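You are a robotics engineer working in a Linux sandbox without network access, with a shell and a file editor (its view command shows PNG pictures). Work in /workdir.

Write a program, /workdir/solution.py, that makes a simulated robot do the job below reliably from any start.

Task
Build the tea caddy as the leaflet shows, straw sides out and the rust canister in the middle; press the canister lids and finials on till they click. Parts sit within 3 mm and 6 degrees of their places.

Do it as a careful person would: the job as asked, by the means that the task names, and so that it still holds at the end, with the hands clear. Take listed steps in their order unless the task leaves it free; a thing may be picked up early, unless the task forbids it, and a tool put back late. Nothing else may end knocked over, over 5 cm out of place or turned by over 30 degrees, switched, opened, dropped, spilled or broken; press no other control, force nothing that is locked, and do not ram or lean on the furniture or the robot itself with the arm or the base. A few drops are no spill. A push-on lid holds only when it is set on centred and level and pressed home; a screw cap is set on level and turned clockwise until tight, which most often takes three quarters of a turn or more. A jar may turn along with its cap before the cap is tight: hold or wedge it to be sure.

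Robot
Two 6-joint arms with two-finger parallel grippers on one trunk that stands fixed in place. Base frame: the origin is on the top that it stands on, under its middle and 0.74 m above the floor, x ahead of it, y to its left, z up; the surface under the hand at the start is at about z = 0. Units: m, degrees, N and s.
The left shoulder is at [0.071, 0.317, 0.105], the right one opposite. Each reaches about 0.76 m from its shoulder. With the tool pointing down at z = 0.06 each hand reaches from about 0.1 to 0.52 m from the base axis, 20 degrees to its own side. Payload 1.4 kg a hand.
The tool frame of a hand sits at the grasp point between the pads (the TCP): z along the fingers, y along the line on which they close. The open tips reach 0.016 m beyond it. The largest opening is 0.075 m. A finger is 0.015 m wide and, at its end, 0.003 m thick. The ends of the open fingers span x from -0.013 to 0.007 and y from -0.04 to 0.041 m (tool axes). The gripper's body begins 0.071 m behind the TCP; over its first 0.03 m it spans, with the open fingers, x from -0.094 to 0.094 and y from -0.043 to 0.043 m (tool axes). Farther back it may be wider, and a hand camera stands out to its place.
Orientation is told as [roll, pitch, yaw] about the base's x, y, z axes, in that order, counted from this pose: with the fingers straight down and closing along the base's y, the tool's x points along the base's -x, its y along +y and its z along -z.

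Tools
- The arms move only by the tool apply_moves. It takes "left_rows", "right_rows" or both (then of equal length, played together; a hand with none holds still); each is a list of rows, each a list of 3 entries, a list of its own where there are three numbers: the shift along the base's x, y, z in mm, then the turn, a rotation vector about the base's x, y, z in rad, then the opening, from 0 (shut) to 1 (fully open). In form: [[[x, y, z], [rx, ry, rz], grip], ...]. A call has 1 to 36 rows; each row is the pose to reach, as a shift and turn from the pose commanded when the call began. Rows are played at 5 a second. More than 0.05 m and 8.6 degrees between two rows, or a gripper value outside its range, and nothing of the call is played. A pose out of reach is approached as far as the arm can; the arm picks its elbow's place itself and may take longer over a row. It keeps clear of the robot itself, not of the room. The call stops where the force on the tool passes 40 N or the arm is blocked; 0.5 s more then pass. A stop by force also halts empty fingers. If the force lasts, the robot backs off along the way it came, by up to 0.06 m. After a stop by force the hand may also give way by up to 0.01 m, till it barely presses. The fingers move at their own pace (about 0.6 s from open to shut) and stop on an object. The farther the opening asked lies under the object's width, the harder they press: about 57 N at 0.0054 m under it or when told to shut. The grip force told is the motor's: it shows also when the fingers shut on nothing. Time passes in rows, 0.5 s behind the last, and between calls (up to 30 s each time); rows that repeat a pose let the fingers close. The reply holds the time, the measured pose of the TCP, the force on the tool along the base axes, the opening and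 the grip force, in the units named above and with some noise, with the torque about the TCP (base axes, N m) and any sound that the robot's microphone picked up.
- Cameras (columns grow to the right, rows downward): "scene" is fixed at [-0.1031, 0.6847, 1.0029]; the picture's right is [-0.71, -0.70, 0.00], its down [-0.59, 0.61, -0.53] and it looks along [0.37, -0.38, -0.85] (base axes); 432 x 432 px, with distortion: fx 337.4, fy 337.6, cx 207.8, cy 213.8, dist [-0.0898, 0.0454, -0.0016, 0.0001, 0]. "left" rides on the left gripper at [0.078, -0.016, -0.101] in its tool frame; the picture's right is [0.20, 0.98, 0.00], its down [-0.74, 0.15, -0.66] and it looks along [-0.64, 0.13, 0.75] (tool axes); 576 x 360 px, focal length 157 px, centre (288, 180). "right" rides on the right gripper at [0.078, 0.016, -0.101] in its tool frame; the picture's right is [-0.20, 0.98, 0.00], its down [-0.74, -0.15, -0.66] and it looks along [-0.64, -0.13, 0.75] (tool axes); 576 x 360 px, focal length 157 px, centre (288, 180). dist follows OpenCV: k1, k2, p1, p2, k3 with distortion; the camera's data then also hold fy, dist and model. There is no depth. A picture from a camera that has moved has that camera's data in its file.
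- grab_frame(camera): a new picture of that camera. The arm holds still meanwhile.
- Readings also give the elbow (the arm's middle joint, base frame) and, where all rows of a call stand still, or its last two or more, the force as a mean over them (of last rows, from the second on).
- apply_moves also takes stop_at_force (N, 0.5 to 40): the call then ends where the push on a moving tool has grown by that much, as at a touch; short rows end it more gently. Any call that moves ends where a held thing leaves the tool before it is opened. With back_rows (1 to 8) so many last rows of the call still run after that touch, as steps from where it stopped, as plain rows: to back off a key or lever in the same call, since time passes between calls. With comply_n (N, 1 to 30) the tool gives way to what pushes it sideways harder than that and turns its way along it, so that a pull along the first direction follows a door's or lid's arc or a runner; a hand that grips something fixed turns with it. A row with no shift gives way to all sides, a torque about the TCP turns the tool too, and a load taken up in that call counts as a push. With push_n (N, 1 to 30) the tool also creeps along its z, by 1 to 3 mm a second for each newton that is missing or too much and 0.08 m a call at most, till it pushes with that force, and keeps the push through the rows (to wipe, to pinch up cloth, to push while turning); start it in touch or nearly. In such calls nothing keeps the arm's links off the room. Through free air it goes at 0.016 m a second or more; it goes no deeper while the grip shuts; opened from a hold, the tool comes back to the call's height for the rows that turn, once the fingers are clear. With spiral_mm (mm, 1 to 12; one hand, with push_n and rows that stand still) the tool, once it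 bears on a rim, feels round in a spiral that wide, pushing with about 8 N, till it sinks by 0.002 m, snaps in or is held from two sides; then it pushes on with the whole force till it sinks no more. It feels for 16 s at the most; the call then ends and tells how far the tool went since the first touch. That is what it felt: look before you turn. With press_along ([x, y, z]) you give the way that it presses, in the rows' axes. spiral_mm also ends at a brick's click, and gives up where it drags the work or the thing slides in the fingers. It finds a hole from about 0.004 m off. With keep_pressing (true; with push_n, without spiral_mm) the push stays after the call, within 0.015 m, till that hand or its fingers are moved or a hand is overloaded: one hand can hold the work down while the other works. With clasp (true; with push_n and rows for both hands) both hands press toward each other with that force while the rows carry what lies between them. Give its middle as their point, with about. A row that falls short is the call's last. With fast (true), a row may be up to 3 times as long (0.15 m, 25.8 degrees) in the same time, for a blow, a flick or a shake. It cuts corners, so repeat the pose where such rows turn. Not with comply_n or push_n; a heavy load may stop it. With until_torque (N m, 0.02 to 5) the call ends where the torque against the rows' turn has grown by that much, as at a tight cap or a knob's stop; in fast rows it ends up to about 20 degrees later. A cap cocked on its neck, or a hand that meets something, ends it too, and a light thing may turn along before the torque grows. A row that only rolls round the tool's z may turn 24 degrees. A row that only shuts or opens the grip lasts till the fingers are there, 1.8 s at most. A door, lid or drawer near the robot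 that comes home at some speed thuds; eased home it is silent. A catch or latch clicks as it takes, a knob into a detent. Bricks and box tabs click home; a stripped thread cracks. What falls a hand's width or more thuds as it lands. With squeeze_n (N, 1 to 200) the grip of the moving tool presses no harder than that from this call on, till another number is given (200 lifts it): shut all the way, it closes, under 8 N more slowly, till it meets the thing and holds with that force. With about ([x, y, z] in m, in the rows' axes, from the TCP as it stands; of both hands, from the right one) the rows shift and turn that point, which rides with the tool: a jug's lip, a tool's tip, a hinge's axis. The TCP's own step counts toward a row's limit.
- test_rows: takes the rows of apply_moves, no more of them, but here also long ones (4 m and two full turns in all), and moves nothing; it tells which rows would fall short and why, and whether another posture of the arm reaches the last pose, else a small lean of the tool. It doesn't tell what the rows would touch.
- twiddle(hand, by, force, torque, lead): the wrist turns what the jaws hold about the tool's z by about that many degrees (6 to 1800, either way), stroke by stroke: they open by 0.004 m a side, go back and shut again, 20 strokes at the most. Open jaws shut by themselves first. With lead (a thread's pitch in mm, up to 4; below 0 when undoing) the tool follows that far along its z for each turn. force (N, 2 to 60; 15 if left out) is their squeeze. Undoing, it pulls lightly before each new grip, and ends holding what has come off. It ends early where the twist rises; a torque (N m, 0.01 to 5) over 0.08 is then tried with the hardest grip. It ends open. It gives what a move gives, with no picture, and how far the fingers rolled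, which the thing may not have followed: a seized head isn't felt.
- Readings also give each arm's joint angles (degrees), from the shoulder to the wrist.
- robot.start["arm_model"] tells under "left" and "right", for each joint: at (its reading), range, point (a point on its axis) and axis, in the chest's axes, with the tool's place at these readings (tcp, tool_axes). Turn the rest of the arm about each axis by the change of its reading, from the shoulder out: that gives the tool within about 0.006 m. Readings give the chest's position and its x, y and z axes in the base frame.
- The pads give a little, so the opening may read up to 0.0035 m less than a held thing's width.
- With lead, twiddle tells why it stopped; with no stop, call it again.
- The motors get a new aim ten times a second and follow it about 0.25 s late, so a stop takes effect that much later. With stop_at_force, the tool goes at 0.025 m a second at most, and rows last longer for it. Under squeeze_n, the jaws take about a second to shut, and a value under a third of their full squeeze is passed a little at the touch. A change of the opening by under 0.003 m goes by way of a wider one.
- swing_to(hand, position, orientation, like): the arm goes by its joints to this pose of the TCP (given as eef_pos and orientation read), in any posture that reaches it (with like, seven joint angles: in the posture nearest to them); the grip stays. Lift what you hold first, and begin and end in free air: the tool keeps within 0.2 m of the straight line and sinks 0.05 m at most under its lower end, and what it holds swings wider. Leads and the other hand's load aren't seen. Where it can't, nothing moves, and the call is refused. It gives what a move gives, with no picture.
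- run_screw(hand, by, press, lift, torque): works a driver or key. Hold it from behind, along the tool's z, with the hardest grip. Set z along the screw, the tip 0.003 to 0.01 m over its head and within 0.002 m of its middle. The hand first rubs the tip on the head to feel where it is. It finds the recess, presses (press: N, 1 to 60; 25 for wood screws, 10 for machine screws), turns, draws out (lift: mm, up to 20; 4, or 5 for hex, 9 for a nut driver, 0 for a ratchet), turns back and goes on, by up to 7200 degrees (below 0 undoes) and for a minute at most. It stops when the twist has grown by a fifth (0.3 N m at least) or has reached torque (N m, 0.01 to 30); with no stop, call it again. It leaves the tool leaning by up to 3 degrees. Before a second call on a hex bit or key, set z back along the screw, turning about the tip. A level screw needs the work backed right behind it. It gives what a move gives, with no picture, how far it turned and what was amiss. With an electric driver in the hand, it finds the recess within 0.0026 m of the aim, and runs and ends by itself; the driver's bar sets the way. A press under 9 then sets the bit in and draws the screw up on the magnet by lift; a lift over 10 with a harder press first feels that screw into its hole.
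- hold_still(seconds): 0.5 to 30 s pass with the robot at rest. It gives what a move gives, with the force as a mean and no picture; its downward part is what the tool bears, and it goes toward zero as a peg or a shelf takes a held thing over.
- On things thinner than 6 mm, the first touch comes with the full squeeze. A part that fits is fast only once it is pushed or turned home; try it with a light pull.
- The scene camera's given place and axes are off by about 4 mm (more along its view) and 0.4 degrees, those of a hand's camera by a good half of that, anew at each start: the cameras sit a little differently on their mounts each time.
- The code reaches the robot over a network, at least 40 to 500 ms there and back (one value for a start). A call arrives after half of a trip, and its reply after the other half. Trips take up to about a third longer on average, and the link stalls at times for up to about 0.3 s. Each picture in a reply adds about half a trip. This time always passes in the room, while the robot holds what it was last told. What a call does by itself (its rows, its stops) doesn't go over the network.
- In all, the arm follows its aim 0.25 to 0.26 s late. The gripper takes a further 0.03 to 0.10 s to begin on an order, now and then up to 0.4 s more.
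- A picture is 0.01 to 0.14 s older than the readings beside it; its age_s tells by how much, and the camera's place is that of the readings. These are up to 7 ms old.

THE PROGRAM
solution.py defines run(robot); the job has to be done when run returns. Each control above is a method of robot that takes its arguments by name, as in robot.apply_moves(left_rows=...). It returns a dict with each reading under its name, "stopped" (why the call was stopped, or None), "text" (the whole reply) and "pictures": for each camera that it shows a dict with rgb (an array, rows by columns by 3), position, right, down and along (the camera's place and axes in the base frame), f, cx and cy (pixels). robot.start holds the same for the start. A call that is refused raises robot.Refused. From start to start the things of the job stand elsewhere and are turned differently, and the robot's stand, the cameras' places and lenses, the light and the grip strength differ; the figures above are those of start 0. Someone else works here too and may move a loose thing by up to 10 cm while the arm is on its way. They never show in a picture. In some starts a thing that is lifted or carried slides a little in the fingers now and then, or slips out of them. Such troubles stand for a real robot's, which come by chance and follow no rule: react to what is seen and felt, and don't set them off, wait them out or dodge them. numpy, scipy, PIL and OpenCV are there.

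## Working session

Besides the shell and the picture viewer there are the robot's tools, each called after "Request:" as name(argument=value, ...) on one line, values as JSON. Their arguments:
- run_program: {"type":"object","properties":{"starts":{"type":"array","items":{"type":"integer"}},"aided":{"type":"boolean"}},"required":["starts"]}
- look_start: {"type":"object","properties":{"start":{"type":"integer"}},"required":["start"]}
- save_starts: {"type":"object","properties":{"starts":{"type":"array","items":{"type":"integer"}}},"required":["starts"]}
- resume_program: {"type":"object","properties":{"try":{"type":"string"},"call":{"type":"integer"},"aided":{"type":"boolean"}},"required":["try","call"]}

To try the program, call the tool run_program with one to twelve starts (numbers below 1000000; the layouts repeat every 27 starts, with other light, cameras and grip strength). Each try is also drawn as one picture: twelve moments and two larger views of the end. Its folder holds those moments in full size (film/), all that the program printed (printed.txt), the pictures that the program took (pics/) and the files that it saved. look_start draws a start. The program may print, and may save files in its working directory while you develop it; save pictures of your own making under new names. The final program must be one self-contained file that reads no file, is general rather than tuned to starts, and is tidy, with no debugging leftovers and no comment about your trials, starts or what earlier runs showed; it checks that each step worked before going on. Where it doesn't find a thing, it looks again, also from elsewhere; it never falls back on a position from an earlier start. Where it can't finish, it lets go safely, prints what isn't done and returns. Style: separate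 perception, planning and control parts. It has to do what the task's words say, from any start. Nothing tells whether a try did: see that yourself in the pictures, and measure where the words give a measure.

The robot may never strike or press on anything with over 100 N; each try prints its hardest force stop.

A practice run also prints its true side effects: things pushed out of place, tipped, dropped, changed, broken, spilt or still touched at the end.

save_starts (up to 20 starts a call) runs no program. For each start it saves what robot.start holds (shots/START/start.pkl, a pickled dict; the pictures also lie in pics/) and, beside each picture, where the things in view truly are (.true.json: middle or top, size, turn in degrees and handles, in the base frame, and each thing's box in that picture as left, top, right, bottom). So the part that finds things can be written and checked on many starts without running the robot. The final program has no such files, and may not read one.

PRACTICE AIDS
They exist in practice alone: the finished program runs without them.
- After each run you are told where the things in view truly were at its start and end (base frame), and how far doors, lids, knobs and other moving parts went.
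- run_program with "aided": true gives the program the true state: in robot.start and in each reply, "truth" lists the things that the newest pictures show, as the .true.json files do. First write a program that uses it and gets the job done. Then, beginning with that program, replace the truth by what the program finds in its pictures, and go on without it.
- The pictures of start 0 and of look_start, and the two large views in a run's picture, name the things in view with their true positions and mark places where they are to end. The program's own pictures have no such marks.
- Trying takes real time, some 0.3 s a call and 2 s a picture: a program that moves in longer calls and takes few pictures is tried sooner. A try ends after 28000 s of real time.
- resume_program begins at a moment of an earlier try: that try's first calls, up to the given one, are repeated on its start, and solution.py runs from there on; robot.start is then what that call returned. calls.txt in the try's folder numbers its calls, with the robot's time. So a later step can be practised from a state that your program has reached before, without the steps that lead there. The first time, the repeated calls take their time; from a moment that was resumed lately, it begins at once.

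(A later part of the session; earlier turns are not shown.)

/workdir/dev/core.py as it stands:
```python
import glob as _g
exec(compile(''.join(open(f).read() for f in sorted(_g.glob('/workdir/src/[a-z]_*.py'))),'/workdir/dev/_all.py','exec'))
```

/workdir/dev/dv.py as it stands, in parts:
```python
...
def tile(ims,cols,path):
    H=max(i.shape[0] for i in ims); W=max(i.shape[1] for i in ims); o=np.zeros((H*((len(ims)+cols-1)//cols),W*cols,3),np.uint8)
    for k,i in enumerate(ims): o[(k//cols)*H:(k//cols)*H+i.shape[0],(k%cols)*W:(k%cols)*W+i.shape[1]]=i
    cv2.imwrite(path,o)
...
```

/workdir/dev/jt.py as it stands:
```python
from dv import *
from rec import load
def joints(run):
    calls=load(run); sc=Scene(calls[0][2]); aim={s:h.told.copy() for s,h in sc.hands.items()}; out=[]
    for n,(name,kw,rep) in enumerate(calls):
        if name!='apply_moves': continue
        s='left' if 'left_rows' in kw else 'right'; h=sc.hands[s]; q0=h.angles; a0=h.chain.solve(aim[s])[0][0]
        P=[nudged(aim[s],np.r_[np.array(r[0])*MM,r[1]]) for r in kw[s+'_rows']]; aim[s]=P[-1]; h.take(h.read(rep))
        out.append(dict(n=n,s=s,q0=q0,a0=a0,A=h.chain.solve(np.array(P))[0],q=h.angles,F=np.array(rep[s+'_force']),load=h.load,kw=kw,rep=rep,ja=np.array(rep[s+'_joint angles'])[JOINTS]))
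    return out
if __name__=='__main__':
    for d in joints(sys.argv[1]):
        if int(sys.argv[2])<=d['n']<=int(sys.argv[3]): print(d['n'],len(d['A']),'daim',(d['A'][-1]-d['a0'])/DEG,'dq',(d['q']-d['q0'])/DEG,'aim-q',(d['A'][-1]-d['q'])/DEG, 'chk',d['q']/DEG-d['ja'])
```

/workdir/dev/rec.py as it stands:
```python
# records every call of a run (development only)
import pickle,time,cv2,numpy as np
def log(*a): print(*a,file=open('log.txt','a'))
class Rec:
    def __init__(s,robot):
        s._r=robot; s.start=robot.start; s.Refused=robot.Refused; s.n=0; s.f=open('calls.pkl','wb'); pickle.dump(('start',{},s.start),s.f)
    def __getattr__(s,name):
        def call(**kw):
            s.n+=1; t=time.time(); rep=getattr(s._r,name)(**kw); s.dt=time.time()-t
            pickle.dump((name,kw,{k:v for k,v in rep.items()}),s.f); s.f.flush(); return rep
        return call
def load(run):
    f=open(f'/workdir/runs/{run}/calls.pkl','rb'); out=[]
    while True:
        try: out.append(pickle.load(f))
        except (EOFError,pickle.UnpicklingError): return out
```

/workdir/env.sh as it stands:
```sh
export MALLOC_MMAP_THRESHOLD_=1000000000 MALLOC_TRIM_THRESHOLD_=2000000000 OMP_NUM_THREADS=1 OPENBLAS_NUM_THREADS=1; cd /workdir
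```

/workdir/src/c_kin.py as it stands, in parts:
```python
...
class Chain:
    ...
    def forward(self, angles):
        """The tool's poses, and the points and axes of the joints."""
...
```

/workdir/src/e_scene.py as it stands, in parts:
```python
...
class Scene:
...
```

View /workdir/v/a.png

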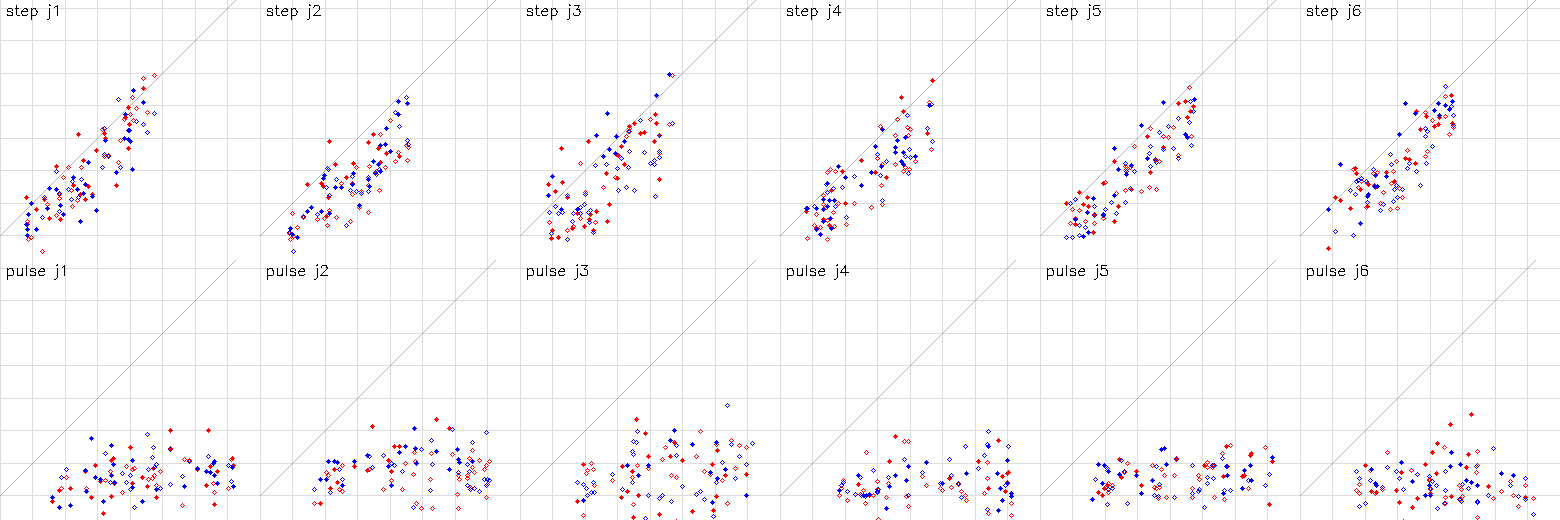

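```bash
cd /workdir; . env.sh; cat > dev/fc.py <<'E'
from dv import *
for run in ('012_start0','012_start3'):
  O=pickle.load(open(f'/workdir/runs/{run}/out.pkl','rb'))
  for j in range(6):
    u=np.array([d['dq'][j]/DEG for d in O if j not in d['js']])
    u2=np.array([d['dq'][j]/DEG for d in O if j not in d['js'] and d['name']=='pulse'])
    s=np.array([(d['d'][j]/DEG,d['dq'][j]/DEG,d['a0'][j]/DEG,d['q'][j]/DEG) for d in O if j in d['js'] and d['name']=='step'])
    lag=(s[:,0]-s[:,1])*np.sign(s[:,0])
    print(run,j+1,'idle mean %.3f sd %.3f p90 %.3f | 2nd idle sd %.3f'%(u.mean(),u.std(),np.percentile(abs(u),90),u2.std()),'lag %.2f sd %.2f'%(lag.mean(),lag.std()), 'corr a0 %.2f'%np.corrcoef(s[:,0]-s[:,1]-lag.mean()*np.sign(s[:,0]),s[:,2])[0,1])
  for d in O[100:124]: print(d['name'][:4],d['d']/DEG,d['dq']/DEG)
E
cd dev; python fc.py
```

```text
012_start0 1 idle mean 0.009 sd 0.106 p90 0.174 | 2nd idle sd 0.103 lag 0.14 sd 0.15 corr a0 -0.04
012_start0 2 idle mean 0.028 sd 0.090 p90 0.145 | 2nd idle sd 0.080 lag 0.29 sd 0.18 corr a0 -0.01
012_start0 3 idle mean -0.026 sd 0.100 p90 0.171 | 2nd idle sd 0.089 lag 0.21 sd 0.21 corr a0 0.10
012_start0 4 idle mean 0.043 sd 0.131 p90 0.221 | 2nd idle sd 0.134 lag 0.21 sd 0.18 corr a0 0.08
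012_start0 5 idle mean 0.011 sd 0.098 p90 0.172 | 2nd idle sd 0.092 lag 0.21 sd 0.14 corr a0 -0.25
012_start0 6 idle mean -0.001 sd 0.117 p90 0.196 | 2nd idle sd 0.117 lag 0.20 sd 0.15 corr a0 -0.13
step [ 0.   -1.13  0.    0.    0.   -1.15] [ 0.08 -0.58 -0.23  0.21  0.21 -0.78]
puls [ 0.   -1.01  0.    0.    0.   -0.8 ] [ 0.13 -0.12  0.   -0.    0.23  0.2 ]
step [-0.81  0.   -0.42  0.    0.    0.  ] [-0.61 -0.09 -0.07 -0.42 -0.03 -0.16]
puls [-1.42  0.   -1.46  0.    0.    0.  ] [-0.28 -0.03 -0.17 -0.21 -0.1  -0.02]
step [ 0.    0.    0.    0.38 -0.49  0.  ] [ 0.02 -0.05  0.01  0.08 -0.13  0.03]
puls [ 0.    0.    0.   -1.6  -1.61  0.  ] [-0.03  0.04 -0.05 -0.26 -0.06  0.05]
step [ 0.    0.39  0.    0.    0.   -0.57] [-0.02  0.22  0.07 -0.07 -0.13 -0.48]
puls [0.   0.58 0.   0.   0.   1.06] [-0.02  0.21  0.02  0.03 -0.06  0.4 ]
step [0.97 0.   0.44 0.   0.   0.  ] [0.91 0.06 0.17 0.01 0.23 0.12]
puls [-1.23  0.   -1.16  0.    0.    0.  ] [-0.19  0.02 -0.15 -0.03  0.08 -0.11]
step [0.   0.   0.   1.13 1.16 0.  ] [-0.16  0.03  0.1   0.79  0.96 -0.02]
puls [ 0.    0.    0.    1.61 -0.97  0.  ] [ 0.19 -0.12  0.06  0.06  0.02  0.09]
step [ 0.   -0.52  0.    0.    0.   -1.18] [-0.06 -0.08 -0.01  0.12 -0.09 -0.84]
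puls [ 0.   -1.63  0.    0.    0.    0.87] [-0.07 -0.35  0.1  -0.11 -0.04 -0.1 ]
step [-1.03  0.   -0.82  0.    0.    0.  ] [-0.89  0.13 -0.77  0.05 -0.01 -0.05]
puls [ 1.21  0.   -1.79  0.    0.    0.  ] [-0.02 -0.09  0.38 -0.51 -0.04 -0.24]
step [ 0.    0.    0.    0.34 -0.66  0.  ] [-0.09 -0.02  0.18  0.13 -0.52 -0.03]
puls [ 0.    0.    0.   -1.32 -0.91  0.  ] [-0.09 -0.03  0.   -0.06  0.03 -0.1 ]
step [ 0.   -0.84  0.    0.    0.    0.73] [-0.02 -0.54 -0.04  0.03 -0.05  0.42]
puls [0.   0.47 0.   0.   0.   1.73] [-0.1  -0.07  0.12 -0.19 -0.04 -0.02]
step [ 1.1   0.   -0.73  0.    0.    0.  ] [ 1.13  0.06 -0.45  0.    0.14  0.08]
puls [-1.02  0.    0.49  0.    0.    0.  ] [-0.21 -0.04  0.24 -0.12 -0.05  0.01]
step [ 0.    0.    0.   -0.97  0.49  0.  ] [-0.06  0.05 -0.13 -0.61  0.4  -0.06]
puls [ 0.    0.    0.    1.71 -0.43  0.  ] [-0.12  0.08 -0.05  0.15 -0.13 -0.09]
012_start3 1 idle mean -0.001 sd 0.132 p90 0.214 | 2nd idle sd 0.122 lag 0.19 sd 0.15 corr a0 0.30
012_start3 2 idle mean -0.002 sd 0.084 p90 0.129 | 2nd idle sd 0.089 lag 0.27 sd 0.14 corr a0 -0.10
012_start3 3 idle mean 0.040 sd 0.104 p90 0.181 | 2nd idle sd 0.106 lag 0.21 sd 0.21 corr a0 0.20
012_start3 4 idle mean -0.001 sd 0.110 p90 0.182 | 2nd idle sd 0.117 lag 0.20 sd 0.15 corr a0 0.35
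012_start3 5 idle mean 0.035 sd 0.098 p90 0.175 | 2nd idle sd 0.088 lag 0.22 sd 0.13 corr a0 0.05
012_start3 6 idle mean 0.020 sd 0.112 p90 0.179 | 2nd idle sd 0.109 lag 0.19 sd 0.17 corr a0 0.15
step [ 0.   -1.13  0.    0.    0.    1.15] [-0.04 -0.73 -0.01 -0.03  0.1   0.97]
puls [ 0.   -1.01  0.    0.    0.   -0.8 ] [ 0.09 -0.25  0.1  -0.24  0.12 -0.05]
step [-0.81  0.   -0.42  0.    0.    0.  ] [-0.83 -0.01 -0.18 -0.   -0.1   0.06]
puls [1.42 0.   1.46 0.   0.   0.  ] [0.07 0.01 0.18 0.17 0.04 0.11]
step [0.   0.   0.   0.38 0.49 0.  ] [-0.08  0.   -0.04  0.27  0.17 -0.16]
puls [ 0.    0.    0.   -1.6  -1.61  0.  ] [ 0.    0.12 -0.06  0.11 -0.12 -0.07]
step [ 0.    0.39  0.    0.    0.   -0.57] [-0.04  0.22  0.04  0.02 -0.05 -0.51]
puls [ 0.    0.58  0.    0.    0.   -1.06] [ 0.17  0.27 -0.05  0.14  0.04  0.1 ]
step [0.97 0.   0.44 0.   0.   0.  ] [ 0.94 -0.02  0.2  -0.    0.13  0.05]
puls [-1.23  0.   -1.16  0.    0.    0.  ] [-0.06 -0.01  0.05 -0.16  0.22  0.12]
step [ 0.    0.    0.   -1.13 -1.16  0.  ] [-0.06 -0.03  0.03 -0.83 -1.03 -0.08]
puls [0.   0.   0.   1.61 0.97 0.  ] [-0.11  0.15 -0.16  0.38  0.24  0.01]
step [ 0.   -0.52  0.    0.    0.   -1.18] [ 0.08 -0.52  0.19 -0.09  0.07 -0.85]
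puls [ 0.   -1.63  0.    0.    0.    0.87] [ 0.06 -0.41 -0.05  0.02  0.06  0.11]
step [ 1.03  0.   -0.82  0.    0.    0.  ] [ 1.12 -0.01 -0.37 -0.01  0.16  0.16]
puls [-1.21  0.   -1.79  0.    0.    0.  ] [-0.24 -0.01 -0.4   0.18  0.05  0.13]
step [0.   0.   0.   0.34 0.66 0.  ] [-0.15 -0.05  0.01  0.2   0.47 -0.06]
puls [ 0.    0.    0.   -1.32 -0.91  0.  ] [ 0.3  -0.11  0.13 -0.16  0.01  0.18]
step [ 0.    0.84  0.    0.    0.   -0.73] [-0.02  0.38  0.09  0.02 -0.04 -0.36]
puls [ 0.    0.47  0.    0.    0.   -1.73] [-0.17  0.13  0.06  0.03 -0.05 -0.14]
step [-1.1   0.    0.73  0.    0.    0.  ] [-0.85 -0.01  0.64 -0.    0.07 -0.09]
puls [1.02 0.   0.49 0.   0.   0.  ] [ 0.06  0.13 -0.04  0.1   0.12 -0.03]
step [ 0.    0.    0.   -0.97  0.49  0.  ] [-0.11  0.03  0.02 -0.61  0.16 -0.27]
puls [ 0.    0.    0.    1.71 -0.43  0.  ] [-0.16  0.03  0.05 -0.04 -0.13  0.05]
```

```bash
cd /workdir; . env.sh; cat > dev/fc.py <<'E'
from dv import *
from jt import joints
for run in ('012_start0','012_start3'):
  O=pickle.load(open(f'/workdir/runs/{run}/out.pkl','rb'))
  for j in range(6):
    I=[i for i,d in enumerate(O) if j not in d['js'] and i>1]
    y=np.array([O[i]['dq'][j] for i in I])/DEG; A=np.array([[DEG,O[i]['a0'][j],O[i-1]['dq'][j]] for i in I])/DEG
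    c=np.linalg.lstsq(A,y,rcond=None)[0]; print(run,j+1,c,'res %.3f'%(y-A@c).std())
J=joints('009_start0')
for j in range(6):
    u=np.array([(d['q']-d['q0'])[j]/DEG for d in J if abs(d['A']-d['a0'])[:,j].max()<.002*DEG and abs(d['A']-d['a0']).max()>.1*DEG])
    v=np.array([(d['q']-d['q0'])[j]/DEG for d in J if abs(d['A']-d['a0']).max()<.002*DEG])
    print(j+1,len(u),'unchanged aim, others move: sd %.3f'%u.std(),np.sort(abs(u))[::6],len(v),'all still %.3f'%v.std())
E
cd dev; python fc.py
```

```text
012_start0 1 [ 0.01 -0.05  0.05] res 0.105
012_start0 2 [ 0.03  0.01 -0.01] res 0.090
012_start0 3 [-0.02 -0.02  0.02] res 0.100
012_start0 4 [ 0.04 -0.08  0.08] res 0.128
012_start0 5 [ 0.01  0.05 -0.05] res 0.097
012_start0 6 [-0.   -0.01  0.01] res 0.118
012_start3 1 [-0.  0. -0.] res 0.132
012_start3 2 [-0.    0.01 -0.01] res 0.085
012_start3 3 [ 0.04 -0.01  0.01] res 0.104
012_start3 4 [-0. -0.  0.] res 0.110
012_start3 5 [ 0.03  0.   -0.  ] res 0.098
012_start3 6 [ 0.02 -0.05  0.05] res 0.112
1 77 unchanged aim, others move: sd 0.106 [0.   0.01 0.02 0.03 0.04 0.05 0.06 0.07 0.08 0.1  0.12 0.14 0.18] 18 all still 0.177
2 19 unchanged aim, others move: sd 0.228 [0.01 0.05 0.17 0.67] 18 all still 0.506
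3 20 unchanged aim, others move: sd 1.161 [0.03 0.1  0.45 2.11] 18 all still 0.836
4 16 unchanged aim, others move: sd 0.354 [0.   0.22 0.4 ] 18 all still 0.787
5 70 unchanged aim, others move: sd 0.115 [0.   0.   0.01 0.01 0.03 0.04 0.05 0.06 0.08 0.09 0.13 0.24] 18 all still 0.709
6 63 unchanged aim, others move: sd 0.125 [0.   0.01 0.03 0.03 0.04 0.06 0.07 0.09 0.12 0.16 0.29] 18 all still 0.152
```

```bash
cd /workdir; . env.sh; cat > dev/fa2.py <<'E'
from dv import *
from rec import load
out=pickle.load(open('/workdir/runs/011_start0/out.pkl','rb'))
np.set_printoptions(precision=3)
for b in (0,1):
  O=[d for d in out[b*49:(b+1)*49] if 'cam' in d]
  for a,c in (('cam','q'),('cam','q2'),('cam','ja'),('cam','ja2'),('q','q2'),('q','ja'),('q2','ja2'),('ja','ja2')):
    e=np.array([(d[a]-d[c])/DEG for d in O]); print(a,c,e.std(0),e.mean(0))
C=load('009_start0')
print({k:v for k,v in C[30][2].items() if k not in('pictures','text')}); 
for n,kw,r in C[27:40]:
    if n=='grab_frame': print({k:v for k,v in r['pictures']['left'].items() if k!='rgb'}); print(r.keys()); print(r['text']); break
E
cd dev; python fa2.py; cat t9.py
```

```text
cam q [0.061 0.028 0.086 0.076 0.054 0.065] [-0.065 -0.025  0.055 -0.079 -0.031 -0.099]
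cam q2 [0.041 0.043 0.056 0.055 0.032 0.035] [-0.06  -0.011  0.054 -0.069 -0.037 -0.105]
cam ja [0.059 0.044 0.067 0.054 0.048 0.05 ] [-0.08   0.005  0.014 -0.065 -0.039 -0.134]
cam ja2 [0.04  0.046 0.048 0.055 0.025 0.033] [-0.073 -0.009  0.043 -0.073 -0.054 -0.141]
q q2 [0.041 0.05  0.061 0.053 0.05  0.046] [ 0.006  0.014 -0.002  0.01  -0.006 -0.006]
q ja [0.035 0.047 0.066 0.063 0.048 0.043] [-0.015  0.03  -0.041  0.013 -0.009 -0.035]
q2 ja2 [0.04  0.044 0.043 0.055 0.049 0.048] [-0.013  0.002 -0.011 -0.004 -0.017 -0.036]
ja ja2 [0.026 0.035 0.07  0.059 0.052 0.046] [ 0.007 -0.014  0.029 -0.007 -0.014 -0.007]
cam q [0.06  0.063 0.059 0.052 0.052 0.065] [ 0.037  0.216 -0.381  0.18   0.004 -0.028]
cam q2 [0.036 0.047 0.085 0.075 0.041 0.039] [ 0.019  0.202 -0.366  0.172 -0.006 -0.019]
cam ja [0.06  0.053 0.048 0.033 0.047 0.068] [ 0.048  0.216 -0.401  0.198  0.004 -0.034]
cam ja2 [0.04  0.031 0.047 0.039 0.026 0.036] [ 0.033  0.209 -0.394  0.191  0.011 -0.027]
q q2 [0.041 0.07  0.092 0.093 0.055 0.038] [-0.019 -0.014  0.016 -0.008 -0.009  0.009]
q ja [0.04  0.028 0.05  0.043 0.038 0.052] [ 0.01   0.    -0.02   0.018 -0.    -0.006]
q2 ja2 [0.04  0.046 0.068 0.08  0.041 0.031] [ 0.015  0.007 -0.028  0.019  0.016 -0.008]
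ja ja2 [0.064 0.046 0.026 0.026 0.059 0.059] [-0.014 -0.007  0.007 -0.007  0.007  0.007]
{'stopped': None, 'taken': ''}
{'position': array([0.219, 0.582, 0.162]), 'right': array([-0.949,  0.315, -0.007]), 'down': array([0.227, 0.698, 0.679]), 'along': array([ 0.218,  0.643, -0.734]), 'f': 157.1, 'cx': 288.0, 'cy': 180.0, 'age_s': 0.045}
dict_keys(['stopped', 'text', 'taken', 'pictures'])
taken
from dv import *
from rec import load
calls=load('009_start0'); sc=Scene(calls[0][2]); V={}
f=open('/workdir/runs/009_start0/views.pkl','rb')
while True:
    try: v=pickle.load(f); V[v[0]]=v
    except EOFError: break
print({k:v for k,v in calls[44][2].items() if k not in('pictures',)}); print({k:v for k,v in calls[47][2]['pictures']['left'].items() if k!='rgb'}, calls[47][2].keys())
h=sc.hands['left']; last=None; rows=[]
for n,(name,kw,rep) in enumerate(calls):
    if name=='apply_moves' and 'left_rows' in kw: h.take(h.read(rep)); last=rep
    if name=='grab_frame' and n in V and V[n][1]=='left' and n<160:
        shot=rep['pictures']['left']; p=Picture(shot,h); cam=V[n][2]; TH={k.name:k for k in [PLINTHS,RACKS,CAPS,POSTS,COLLARS,FINIALS,SUNBURSTS,LEAFLETS]+CANISTERS+list(PANELS.values())}
        placed=[(q,TH[nm].shape) for nm,q,_ in V[n][5]]+[(V[n][3],gripper(V[n][4]*1000))]
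        if size(V[n][3][:2,3]-placed[0][0][:2,3])>.08: continue
        o=Outline(p,cam,placed,0); view=inverse(cam)@placed[0][0]; st,inf,sh=o.fit(view,np.diag(spreads(5,5,2,2)**2),np.zeros(6),(2,1.5,1.5))
        tool=inverse(view@stepped(st))@inverse(cam)@V[n][3]  # tool in plinth
        fk=h.chain.forward(np.radians(last['left_joint angles'])[JOINTS])[0][0]
        cp=frame(Rotation.from_matrix(np.transpose([shot['right'],shot['down'],shot['along']])).as_matrix(),shot['position'])@inverse(h.camera.local)
        rows.append((n,placed[0][0]@tool,h.told,fk,cp,np.sqrt(np.diag(np.linalg.inv(inf)))))
U=np.r_[[1000]*3,[1/DEG]*3]
for a,b in zip(rows,rows[1:]):
    d=[gap(x,y)*U for x,y in zip(a[1:5],b[1:5])]
    if size(d[0][:3])<20: print(a[0],b[0],'vis',d[0],'pose',d[1]-d[0],'fk',d[2]-d[0],'cam',d[3]-d[0])
print(rows[2][5]*U)
```

```bash
cd /workdir; . env.sh; cat > dev/ks.py <<'E'
from dv import *
from jt import joints
from rec import load
for run in ('009_start0','012_start3'):
  J=joints(run); sc=Scene(load(run)[0][2])
  for side in ('left','right'):
    D=[d for d in J if d['s']==side and not any(k in d['kw'] for k in ('push_n',))]
    if run[:3]=='009': D=[d for d in D if d['n']<245]
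    if len(D)<5: continue
    ch=sc.hands[side].chain; T=[];E=[]
    for d in D:
        tool,p,a=(x[0] for x in ch.forward(d['q'])); F=d['F']; M=np.array(d['rep'][side+'_moment'])
        T.append((np.cross(tool[:3,3]-p,F)*a).sum(1)+a@M); E.append((d['A'][-1]-d['q'])/DEG)
    T=np.array(T);E=np.array(E)
    for j in range(6):
        A=np.c_[np.ones(len(E)),E[:,j]]; c=np.linalg.lstsq(A,T[:,j],rcond=None)[0]; print(run,side,j+1,'tau = %.2f + %.2f*deg  res %.2f  range e %.1f..%.1f  corr %.2f'%(*c,(T[:,j]-A@c).std(),E[:,j].min(),E[:,j].max(),np.corrcoef(E[:,j],T[:,j])[0,1]))
E
cd dev; python ks.py; grep -n "snap" -B12 -A6 ../runs/009_start0/log.txt | cut -c1-200 | head -60
```

```text
009_start0 left 1 tau = -0.04 + -0.47*deg  res 0.40  range e -0.6..0.9  corr -0.23
009_start0 left 2 tau = 0.12 + -0.72*deg  res 0.62  range e -0.8..2.0  corr -0.46
009_start0 left 3 tau = 0.15 + -0.98*deg  res 0.98  range e -2.1..1.9  corr -0.50
009_start0 left 4 tau = 0.20 + 0.03*deg  res 0.73  range e -3.4..1.2  corr 0.03
009_start0 left 5 tau = -0.02 + -0.27*deg  res 0.13  range e -0.5..2.4  corr -0.64
009_start0 left 6 tau = 0.01 + -0.08*deg  res 0.13  range e -0.6..0.5  corr -0.13
009_start0 right 1 tau = -0.02 + 0.39*deg  res 0.42  range e -0.5..0.4  corr 0.15
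009_start0 right 2 tau = -0.06 + -0.61*deg  res 0.91  range e -1.0..2.4  corr -0.40
009_start0 right 3 tau = -0.09 + -0.33*deg  res 1.29  range e -2.2..2.0  corr -0.18
009_start0 right 4 tau = 0.02 + -0.03*deg  res 1.09  range e -3.7..1.4  corr -0.02
009_start0 right 5 tau = 0.03 + -0.08*deg  res 0.15  range e -0.8..0.4  corr -0.14
009_start0 right 6 tau = -0.02 + -0.00*deg  res 0.14  range e -0.5..0.4  corr -0.01
57-121 take      err [-1.5  0.8 -1.1  0.2 -0.2  0.0] F [ 0 -1  0] w 55.9 seen True 0.96/0.99/2/n47
58-123 take      err [ 0.8  0.8  0.5 -0.1  0.2  0.1] F [-8 10  0] w 55.9 seen True 0.98/0.90/0/n64
59-125 gripped   err [ 0.4 -0.4  0.0  0.0  0.2  0.0] F [0 0 2] w 41.1 | left joints allow a turn about the tool's z of: [20.0, 0.0]
60-128 lifted    err [0.0 0.0 0.0 0.0 0.0 0.0] F [-2  4  0] w 41.1 seen True 0.96/0.92/0/n54 in [-3.4 -0.1 18.7] sd [0.6 0.3 0.6] pl True
61-130 hover     err [ 0.6  0.9  2.3  0.3  0.5 -0.3] F [-1  0  0] w 41.1 seen True 0.88/0.65/1/n40 in [-3.2 -0.3 18.4] sd [0.2 0.2 0.8] pl True miss golden canister,rust canister
62-135 entry     err [-0.8 -0.7  0.5  0.1  0.1 -0.2] F [-1  0 -1] w 41.1 seen True 0.88/0.63/0/n42 in [-3.0 -0.4 18.2] sd [0.2 0.2 0.7] pl True miss golden canister,rust canister
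63-140 entry     err [-0.0 -0.3 -0.3  0.2 -0.1 -0.3] F [-2 -1  0] w 41.1 seen True 0.82/0.60/0/n45 in [-2.9 -0.4 18.1] sd [0.2 0.2 0.6] pl True miss golden canister,rust canister
64-144 entry2    err [-1.7 -0.1 -1.2 -0.2  0.5  0.3] F [-3 -3 -2] w 41.1 | left joints allow a turn about the tool's z of: [240.0, -10.0]
65-145 down 7.5  err [ 0.7  0.0 -0.3 -0.1  0.3 -0.0] F [1 0 2] w 41.1 | left joints allow a turn about the tool's z of: [240.0, -10.0]
66-146 down 4.5  err [ 0.6 -0.6  3.0 -0.2 -0.5  0.0] F [2 0 3] w 41.1 | left joints allow a turn about the tool's z of: [240.0, -10.0]
67-147 down 2.5  err [ 0.2 -1.0  0.7 -0.4 -0.0 -0.1] F [2 0 2] w 41.1 | left joints allow a turn about the tool's z of: [240.0, -10.0]
68-148 down 2    err [ 1.1 -0.5  1.6 -0.3 -0.3  0.1] F [1 0 2] w 41.1 | left joints allow a turn about the tool's z of: [240.0, -10.0]
69:149 down -2   err [ 0.7 -0.8  3.7 -0.3 -0.1  0.1] F [0 1 6] w 41.1 | left joints allow a turn about the tool's z of: [240.0, -10.0] / heard: snap
70-150 press -4  err [ 0.1 -1.8  1.7 -0.7 -0.5 -0.2] F [0 3 6] w 41.1 | left joints allow a turn about the tool's z of: [240.0, -10.0]
71-151 press -7  err [ 0.5 -1.8  1.5 -1.1 -0.4  0.1] F [-1  0  7] w 41.1 | left joints allow a turn about the tool's z of: [240.0, -10.0]
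72-152 press -10 err [ 0.8 -2.4  1.3 -1.6 -0.5  0.2] F [-2  3  9] w 41.1 | left joints allow a turn about the tool's z of: [240.0, -10.0]
73-153 press -13 err [ 1.2 -2.7  1.0 -1.9 -0.6  0.5] F [-4  4 13] w 41.1 | left joints allow a turn about the tool's z of: [240.0, -10.0]
74-154 press -16 err [ 0.9 -2.9  0.6 -2.2 -0.9  0.5] F [-5  6 17] w 41.1 | left joints allow a turn about the tool's z of: [240.0, -10.0]
75-155 seated    err [ 2.0 -1.5  1.8 -2.1 -0.9  0.9] F [-5  6 17] w 41.1 seen True 0.85/0.61/0/n47 in [-2.9 -0.4 18.0] sd [0.2 0.2 0.6] pl True miss rust canister
--
91-move ('right', 'canister lid', array([564.0, -91.0,  -0.0]), 'to', array([330.0, 214.0,  53.0]), '', 'cost 5.2 lean 40')
92-183 take      err [-1.5  0.6  0.3 -0.3  0.1 -0.0] F [-1 -2 -2] w 56.3 seen True 1.00/0.80/1/n51
93-185 take      err [ 0.3 -0.3  2.7  0.3 -0.1  0.2] F [-6 -3 -1] w 56.3 seen True 0.81/0.72/10/n59
94-188 gripped   err [ 0.6 -0.2  1.2 -0.3  0.0  0.0] F [ 0 -1  1] w 41.7 | right joints allow a turn about the tool's z of: [110.0, -120.0]
95-191 lifted    err [0.0 0.0 0.0 0.0 0.0 0.0] F [4 2 0] w 41.7 seen True 0.67/0.58/5/n54 in [ 5.8 -0.0 18.5] sd [0.8 0.5 0.4] pl None
96-193 hover     err [-2.2  1.2  6.2  0.7 -0.0  0.3] F [-2 -2 -1] w 41.7 seen True 0.77/0.58/0/n35 in [ 5.8  0.1 18.5] sd [0.6 0.4 0.3] pl False miss plinth,golden canister,rust canister
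97-198 entry     err [ 0.1 -0.6 -1.2  0.8 -0.1 -0.1] F [-3 -8 -4] w 41.7 seen True 0.88/0.61/0/n34 in [ 5.8  0.1 18.5] sd [0.6 0.2 0.2] pl True miss golden canister
98-203 entry     err [-0.1 -1.0 -1.2  0.2  0.3 -0.1] F [ 0 -3 -1] w 41.7 seen True 0.91/0.65/0/n33 in [ 5.8  0.2 18.4] sd [0.5 0.2 0.2] pl True miss golden canister
99-207 entry2    err [-0.1 -0.5 -2.3 -0.3  0.1 -0.0] F [1 4 2] w 41.7 | right joints allow a turn about the tool's z of: [70.0, -10.0]
100-208 down 7.5  err [ 0.0 -0.6 -1.2 -0.1 -0.1 -0.0] F [2 6 2] w 41.7 | right joints allow a turn about the tool's z of: [70.0, -10.0]
101-209 down 4.5  err [-0.5 -0.7 -1.2 -0.1  0.1  0.2] F [1 4 1] w 41.7 | right joints allow a turn about the tool's z of: [70.0, -20.0]
102-210 down 2.5  err [-0.5 -0.7  0.7 -0.0  0.0 -0.1] F [0 3 0] w 41.7 | right joints allow a turn about the tool's z of: [70.0, -20.0]
103:211 down 2    err [ 0.8  0.8  0.7  0.4 -0.3  0.2] F [4 9 3] w 41.7 | right joints allow a turn about the tool's z of: [70.0, -20.0] / heard: snap
104-212 down -2   err [-0.8 -0.9  3.9 -0.0 -0.1 -0.2] F [1 2 1] w 41.7 | right joints allow a turn about the tool's z of: [70.0, -20.0]
105-213 press -4  err [ 0.9 -0.3  0.9  0.3 -0.3  0.0] F [-2 -4  0] w 41.7 | right joints allow a turn about the tool's z of: [70.0, -30.0]
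106-214 press -7  err [ 1.1 -0.5  1.2  0.6 -0.4 -0.1] F [2 9 5] w 41.7 | right joints allow a turn about the tool's z of: [70.0, -30.0]
107-215 press -10 err [ 0.4 -0.8  0.0  1.0 -0.5 -0.1] F [ -4 -11  -1] w 41.7 | right joints allow a turn about the tool's z of: [70.0, -40.0]
108-216 press -13 err [ 0.2 -0.0  1.0  1.1 -0.6 -0.0] F [0 2 4] w 41.7 | right joints allow a turn about the tool's z of: [70.0, -40.0]
109-217 press -16 err [ 0.4 -0.6 -0.1  1.1 -0.7 -0.0] F [-2 -5  3] w 41.7 | right joints allow a turn about the tool's z of: [70.0, -160.0]Traceback (most recent call last):
  File "/workdir/dev/ks.py", line 5, in <module>
    J=joints(run); sc=Scene(load(run)[0][2])
  File "/workdir/dev/jt.py", line 4, in joints
    calls=load(run); sc=Scene(calls[0][2]); aim={s:h.told.copy() for s,h in sc.hands.items()}; out=[]
  File "/workdir/dev/rec.py", line 13, in load
    f=open(f'/workdir/runs/{run}/calls.pkl','rb'); out=[]
FileNotFoundError: [Errno 2] No such file or directory: '/workdir/runs/012_start3/calls.pkl'
```

```bash
cd /workdir; . env.sh; cat > dev/ks.py <<'E'
from dv import *
from jt import joints
from rec import load
run='009_start0'
J=joints(run); sc=Scene(load(run)[0][2])
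for d in J:
    side=d['s']; ch=sc.hands[side].chain
    tool,p,a=(x[0] for x in ch.forward(d['q'])); F=d['F']; M=np.array(d['rep'][side+'_moment'])
    T=(np.cross(tool[:3,3]-p,F)*a).sum(1)+a@M; E=(d['A'][-1]-d['q'])/DEG
    if d['n']<245 and (abs(E).max()>.9 or 140<d['n']<156): print(d['n'],side[0],'e',E,'tau',T,'F',F,'M',M)
E
cd dev; python ks.py
```

```text
28 l e [-0.   -0.4   1.08 -0.74  0.25  0.07] tau [ 0.21  0.45  0.71  0.46 -0.12 -0.02] F [-0.6 -2.1 -1. ] M [ 0.   -0.05 -0.04]
61 l e [ 0.17  0.84 -1.44  1.14  0.07 -0.01] tau [-0.24 -0.3  -0.99 -1.1   0.05 -0.05] F [3.5 2.9 0.3] M [-0.03 -0.02 -0.03]
67 l e [ 0.11 -0.4  -1.16  0.66  0.03  0.05] tau [-0.17  0.84  0.54  0.11  0.04 -0.  ] F [-0.6  0.  -1.8] M [ 0.   -0.02  0.01]
94 l e [-0.15  1.25 -2.07  1.04 -0.11 -0.29] tau [-0.81  0.81  1.85  1.74  0.05  0.34] F [-6.9 -3.6 -1.1] M [ 0.03 -0.01  0.  ]
95 l e [-0.22  0.84 -1.3   0.72  0.18 -0.26] tau [-1.17  1.52  2.79  2.5  -0.08  0.49] F [-9.8 -5.1 -2.3] M [-0.04 -0.06  0.  ]
120 l e [-0.25  0.74 -1.5   1.16 -0.36 -0.43] tau [-0.08  0.14 -0.04 -0.13  0.05  0.07] F [ 0.5 -0.7 -0.3] M [0.02 0.01 0.03]
141 l e [-0.13  0.22 -0.01  0.13 -0.4   0.07] tau [-0.26 -0.3  -0.96 -0.52 -0.08  0.09] F [2.2 0.5 1.2] M [ 0.02 -0.02  0.  ]
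142 l e [-0.17 -0.2  -0.34 -0.19 -0.41 -0.21] tau [-0.09  0.37  0.62  0.15  0.3  -0.02] F [-0.5  0.6 -1.8] M [ 0.01  0.02 -0.01]
143 l e [-0.14  0.02  0.22 -0.   -0.22 -0.21] tau [0.23 0.38 0.51 0.05 0.06 0.03] F [ 0.4 -1.3 -1.9] M [0.02 0.02 0.04]
144 l e [ 0.03  0.27 -0.11  0.06  0.1   0.02] tau [ 0.85  0.49  1.49  0.71 -0.13 -0.15] F [-2.7 -3.  -2.3] M [-0.03 -0.02  0.02]
145 l e [-0.15 -0.22  0.5  -0.35  0.03 -0.4 ] tau [-0.14 -0.32 -0.65 -0.18 -0.14  0.04] F [0.7 0.5 1.7] M [-0.01  0.03 -0.02]
146 l e [-0.12  0.32  0.4  -0.57  0.31 -0.46] tau [-0.21 -0.48 -1.27 -0.46 -0.22  0.17] F [2.3 0.  2.7] M [0.08 0.11 0.05]
147 l e [-0.09  0.12  0.33 -0.42  0.4  -0.3 ] tau [-0.16 -0.39 -1.06 -0.38 -0.28  0.13] F [2.  0.1 2.2] M [-0.04  0.08  0.  ]
148 l e [-0.02 -0.14  0.37 -0.34  0.34  0.02] tau [ 0.01 -0.39 -0.82 -0.28 -0.3   0.05] F [ 1.2 -0.4  1.9] M [-0.02  0.    0.  ]
149 l e [-0.1   0.5   0.79 -1.03  0.37 -0.59] tau [-0.13 -0.96 -1.4   0.01 -0.4   0.04] F [-0.3  0.8  5.9] M [ 0.11  0.2  -0.03]
150 l e [ 0.2   0.88  0.77 -1.24  0.87 -0.13] tau [-0.63 -0.98 -1.51 -0.02 -0.09  0.07] F [-0.5  3.1  6.2] M [ 0.16  0.25 -0.05]
151 l e [ 0.42  0.9   1.27 -1.96  1.2   0.3 ] tau [ 0.02 -1.1  -1.36  0.24 -0.56  0.04] F [-1.3  0.3  7.1] M [0.14 0.26 0.  ]
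152 l e [ 0.58  1.16  1.52 -2.4   1.69  0.24] tau [-0.67 -1.39 -1.91  0.18 -0.36  0.13] F [-1.5  3.3  9. ] M [0.16 0.35 0.01]
153 l e [ 0.66  1.5   1.8  -2.89  1.97 -0.1 ] tau [-0.71 -2.03 -2.33  0.45 -0.64  0.02] F [-3.8  4.4 12.6] M [ 0.13  0.34 -0.04]
154 l e [ 0.93  1.96  1.92 -3.36  2.37 -0.29] tau [-1.15 -2.64 -3.13  0.55 -0.82  0.15] F [-4.8  6.2 16.6] M [0.15 0.47 0.05]
199 r e [ 0.04  1.42 -2.24  1.37  0.2  -0.08] tau [ 0.07 -0.99 -0.96 -0.67  0.01  0.07] F [1.  2.2 1.8] M [-0.02  0.03  0.01]
200 r e [-0.13  0.85 -1.42  0.77  0.02  0.17] tau [-1.01  2.06  3.03  2.91  0.28 -0.44] F [ -3.8 -11.5  -3.6] M [ 0.05 -0.04  0.05]
201 r e [-0.04  0.72 -1.25  0.63 -0.04 -0.28] tau [ 0.53 -0.33 -0.19 -0.04 -0.12  0.05] F [-0.9  0.3  0.6] M [ 0.    0.01 -0.02]
204 r e [ 0.06 -0.85  1.95 -1.23  0.11 -0.34] tau [-0.38  0.92  1.36  1.44  0.12 -0.15] F [-2.2 -5.6 -1.6] M [ 0.02 -0.01 -0.05]
205 r e [ 0.09 -0.71  1.33 -1.16  0.05 -0.27] tau [-0.8   0.77  1.19  1.23  0.22 -0.17] F [-1.1 -5.2 -1.4] M [ 0.04  0.   -0.01]
206 r e [ 0.08 -1.04  1.41 -0.99  0.28 -0.34] tau [-0.03 -0.2  -0.44 -0.52  0.02  0.07] F [1.1 2.2 0.4] M [-0.05  0.   -0.03]
211 r e [ 0.11  0.48 -1.25  0.54  0.17  0.14] tau [ 0.59 -1.58 -2.5  -2.39 -0.21  0.37] F [3.5 9.3 2.6] M [ 0.01  0.04 -0.03]
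212 r e [-0.02 -0.26  1.57 -0.34 -0.04 -0.15] tau [ 0.05 -0.59 -0.75 -0.64 -0.01  0.07] F [1.1 2.3 1. ] M [0.   0.01 0.02]
213 r e [-0.12 -0.27  0.96 -0.86 -0.23  0.07] tau [ 0.11  0.09  0.83  1.08  0.04 -0.09] F [-2.5 -4.3  0. ] M [-0.01  0.02 -0.06]
214 r e [-0.06  0.43  1.14 -1.11 -0.24  0.17] tau [ 1.15 -2.77 -3.2  -2.49 -0.23  0.35] F [2.5 9.4 4.8] M [-0.06  0.02 -0.03]
215 r e [ 0.04  1.58 -0.73  0.06 -0.27  0.09] tau [-0.71  0.51  2.17  2.49  0.41 -0.42] F [ -4.  -10.6  -0.6] M [-0.03 -0.09  0.  ]
216 r e [-0.03  1.18  0.13 -0.16 -0.22  0.12] tau [ 0.41 -2.07 -1.58 -0.72  0.02  0.03] F [0.3 2.1 3.8] M [-0.09  0.03  0.02]
217 r e [-0.03  1.46  0.89 -1.18 -0.35  0.21] tau [-0.44 -1.38 -0.01  0.89  0.28 -0.21] F [-1.5 -4.7  2.8] M [-0.09  0.07  0.02]
219 r e [-0.19  1.42 -0.24  0.36 -0.62  0.07] tau [ 0.41 -0.96 -0.6  -0.18  0.    0.03] F [-0.7  0.3  1.7] M [-0.01 -0.04 -0.03]
220 r e [-0.15  1.04 -1.67  1.11 -0.44 -0.13] tau [-0.07  0.31  0.33  0.26  0.07 -0.03] F [-0.4 -1.  -0.6] M [ 0.01 -0.07 -0.02]
225 r e [-0.26  2.44  0.94 -3.65 -0.03 -0.09] tau [ 0.2  -3.87 -1.91  0.36  0.29 -0.03] F [ -4.4 -11.3  17.6] M [-0.46 -0.31 -0.3 ]
227 r e [-0.33  1.74  0.89 -3.25 -0.54 -0.16] tau [ 0.41 -2.02 -1.19  0.08 -0.01  0.06] F [-3.2 -5.   9.2] M [-0.3  -0.13 -0.19]
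228 r e [-0.33  0.96  0.3  -1.3  -0.69 -0.1 ] tau [ 0.18 -0.4   0.27  0.35 -0.04  0.03] F [-1.5 -2.9  2.3] M [-0.06 -0.04 -0.06]
229 r e [-0.14  1.12  0.09 -0.52 -0.49 -0.12] tau [ 0.11 -1.25 -0.96 -0.11  0.12  0.02] F [-1.5 -2.2  5.5] M [-0.23 -0.14 -0.18]
230 r e [-0.05  0.94  0.21 -0.29 -0.69 -0.28] tau [-0.5  -1.89 -1.41 -0.23  0.37 -0.15] F [ 0.6 -4.   7.8] M [-0.17 -0.09 -0.02]
238 r e [ 0.26  0.71 -1.15  0.55  0.25  0.39] tau [ 0.38  0.58  0.84  0.68 -0.13  0.08] F [-2. -2. -1.] M [0.02 0.   0.02]
239 r e [ 0.21  0.96 -0.82  0.43  0.23  0.29] tau [ 0.01  0.74  1.71  1.73 -0.08  0.19] F [-4.1 -6.6 -1.2] M [ 0.02 -0.02  0.01]
```

```bash
cd /workdir; . env.sh; ls runs/009_start0/ov | tr '\n' ' '; python - <<'E'
import sys; sys.path.insert(0,'dev')
from dv import *
import glob
fs=sorted(glob.glob('runs/009_start0/ov/*.jpg'))
pick=[f for f in fs if int(f[-8:-4]) in (30,58,92,130,157,220)]
print(pick)
tile([cv2.imread(f) for f in pick],3,'v/a.png')
E
cat dev/ba2.py | head -70
```

```text
0030.jpg 0032.jpg 0040.jpg 0042.jpg 0047.jpg 0050.jpg 0056.jpg 0059.jpg 0062.jpg 0064.jpg 0068.jpg 0070.jpg 0075.jpg 0080.jpg 0090.jpg 0093.jpg 0096.jpg 0098.jpg 0102.jpg 0104.jpg 0108.jpg 0109.jpg 0115.jpg 0118.jpg 0121.jpg 0123.jpg 0128.jpg 0130.jpg 0135.jpg 0140.jpg 0155.jpg 0158.jpg 0162.jpg 0164.jpg 0172.jpg 0174.jpg 0177.jpg 0180.jpg 0183.jpg 0185.jpg 0191.jpg 0193.jpg 0198.jpg 0203.jpg 0218.jpg 0221.jpg 0224.jpg 0226.jpg 0234.jpg 0236.jpg 0241.jpg 0246.jpg 0254.jpg 0263.jpg 0266.jpg 0270.jpg 0272.jpg 0280.jpg 0282.jpg 0287.jpg 0292.jpg 0300.jpg 0306.jpg 0311.jpg 0321.jpg 0324.jpg 0328.jpg 0330.jpg 0338.jpg 0340.jpg 0345.jpg 0350.jpg 0362.jpg 0367.jpg 0377.jpg 0380.jpg 0383.jpg ['runs/009_start0/ov/0030.jpg', 'runs/009_start0/ov/0130.jpg']
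from ba import *
PRE={'p':'plinth','c':'tea can','l':'canister lid','o':'post','f':'finial','s':'sunburst','k':'collar','a':'panel','r':'rack'}
def remap(a,b,P):
    if isinstance(a,Block):
        lo,hi,l2,h2=a.corners.min(0),a.corners.max(0),b.corners.min(0),b.corners.max(0); return l2+(P-lo)/(hi-lo)*(h2-l2)
    t=(P[:,2]-a.z[0])/(a.z[1]-a.z[0]); u=(P-a.foot)[:,:2]; r=np.linalg.norm(u,axis=1); u=u/r[:,None]
    return b.foot+np.c_[u*np.where(abs(r-a.bore)<1e-7,b.bore,b.r[0]+t*(b.r[1]-b.r[0]))[:,None],b.z[0]+t*(b.z[1]-b.z[0])]
def solve(G,replays,reach):
    keys=list(G); S=shapes(G); S2={k:shapes({**G,k:G[k]+.01}) for k in keys}; n=len(keys)
    H=np.zeros((n+1,n+1)); b=np.zeros(n+1); col={}
    def cb(sc,p):
        lens=inverse(p.hand.camera.pose)
        for t in sc.things:
            if t.seen is None or t.last['share']<.5 or t.name not in S: continue
            o=sc.outline(p,t); v=lens@t.pose
            if len(o)<12: continue
            off,cl=o.match(v,reach); J=o.slopes(v); D=np.zeros((len(o),n+1)); D[:,n]=o.outward
            for i,k in enumerate(keys):
                if PRE[k[0]] not in t.name: continue
                P=o.points.copy()
                for j in np.unique(o.solids): m=o.solids==j; P[m]=remap(S[t.name].solids[j],S2[k][t.name].solids[j],P[m])
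                D[:,i]=(J[:,:3]*(P-o.points)).sum(1)/.01
            w=cl/(1+(off/(.35*reach))**2)/.16/(1+len(o)/200); J=np.c_[J,o.outward]
            pr=np.r_[spreads(.4,.2,.15,.3),.08]**-2.
            Q=np.linalg.solve(J.T@(J*w[:,None])+np.diag(pr),(J*w[:,None]).T); D2=D-J@(Q@D)
            H[:]+=(D2*w[:,None]).T@D; b[:]+=(D2*w[:,None]).T@off
    replays(S,cb)
    x=np.linalg.solve(H+np.eye(n+1)*.5,b); sd=np.sqrt(np.diag(np.linalg.inv(H+np.eye(n+1)*.5)))
    for k,v in zip(keys,x): G[k]=round(float(G[k]+np.clip(1.4*v,-3,3)),2)
    print('swell',x[-1].round(3),' '.join(f'{k}={G[k]}' for k,s in zip(keys,sd) if s<1),flush=True)
if __name__=='__main__':
    for reach in (3,3,2,2,1.5,1.5):
        solve(G,lambda S,cb:[replay(r,s,S,cb) for r,s in RUNS],reach); pickle.dump(G,open('dev/G.pkl','wb'))
```

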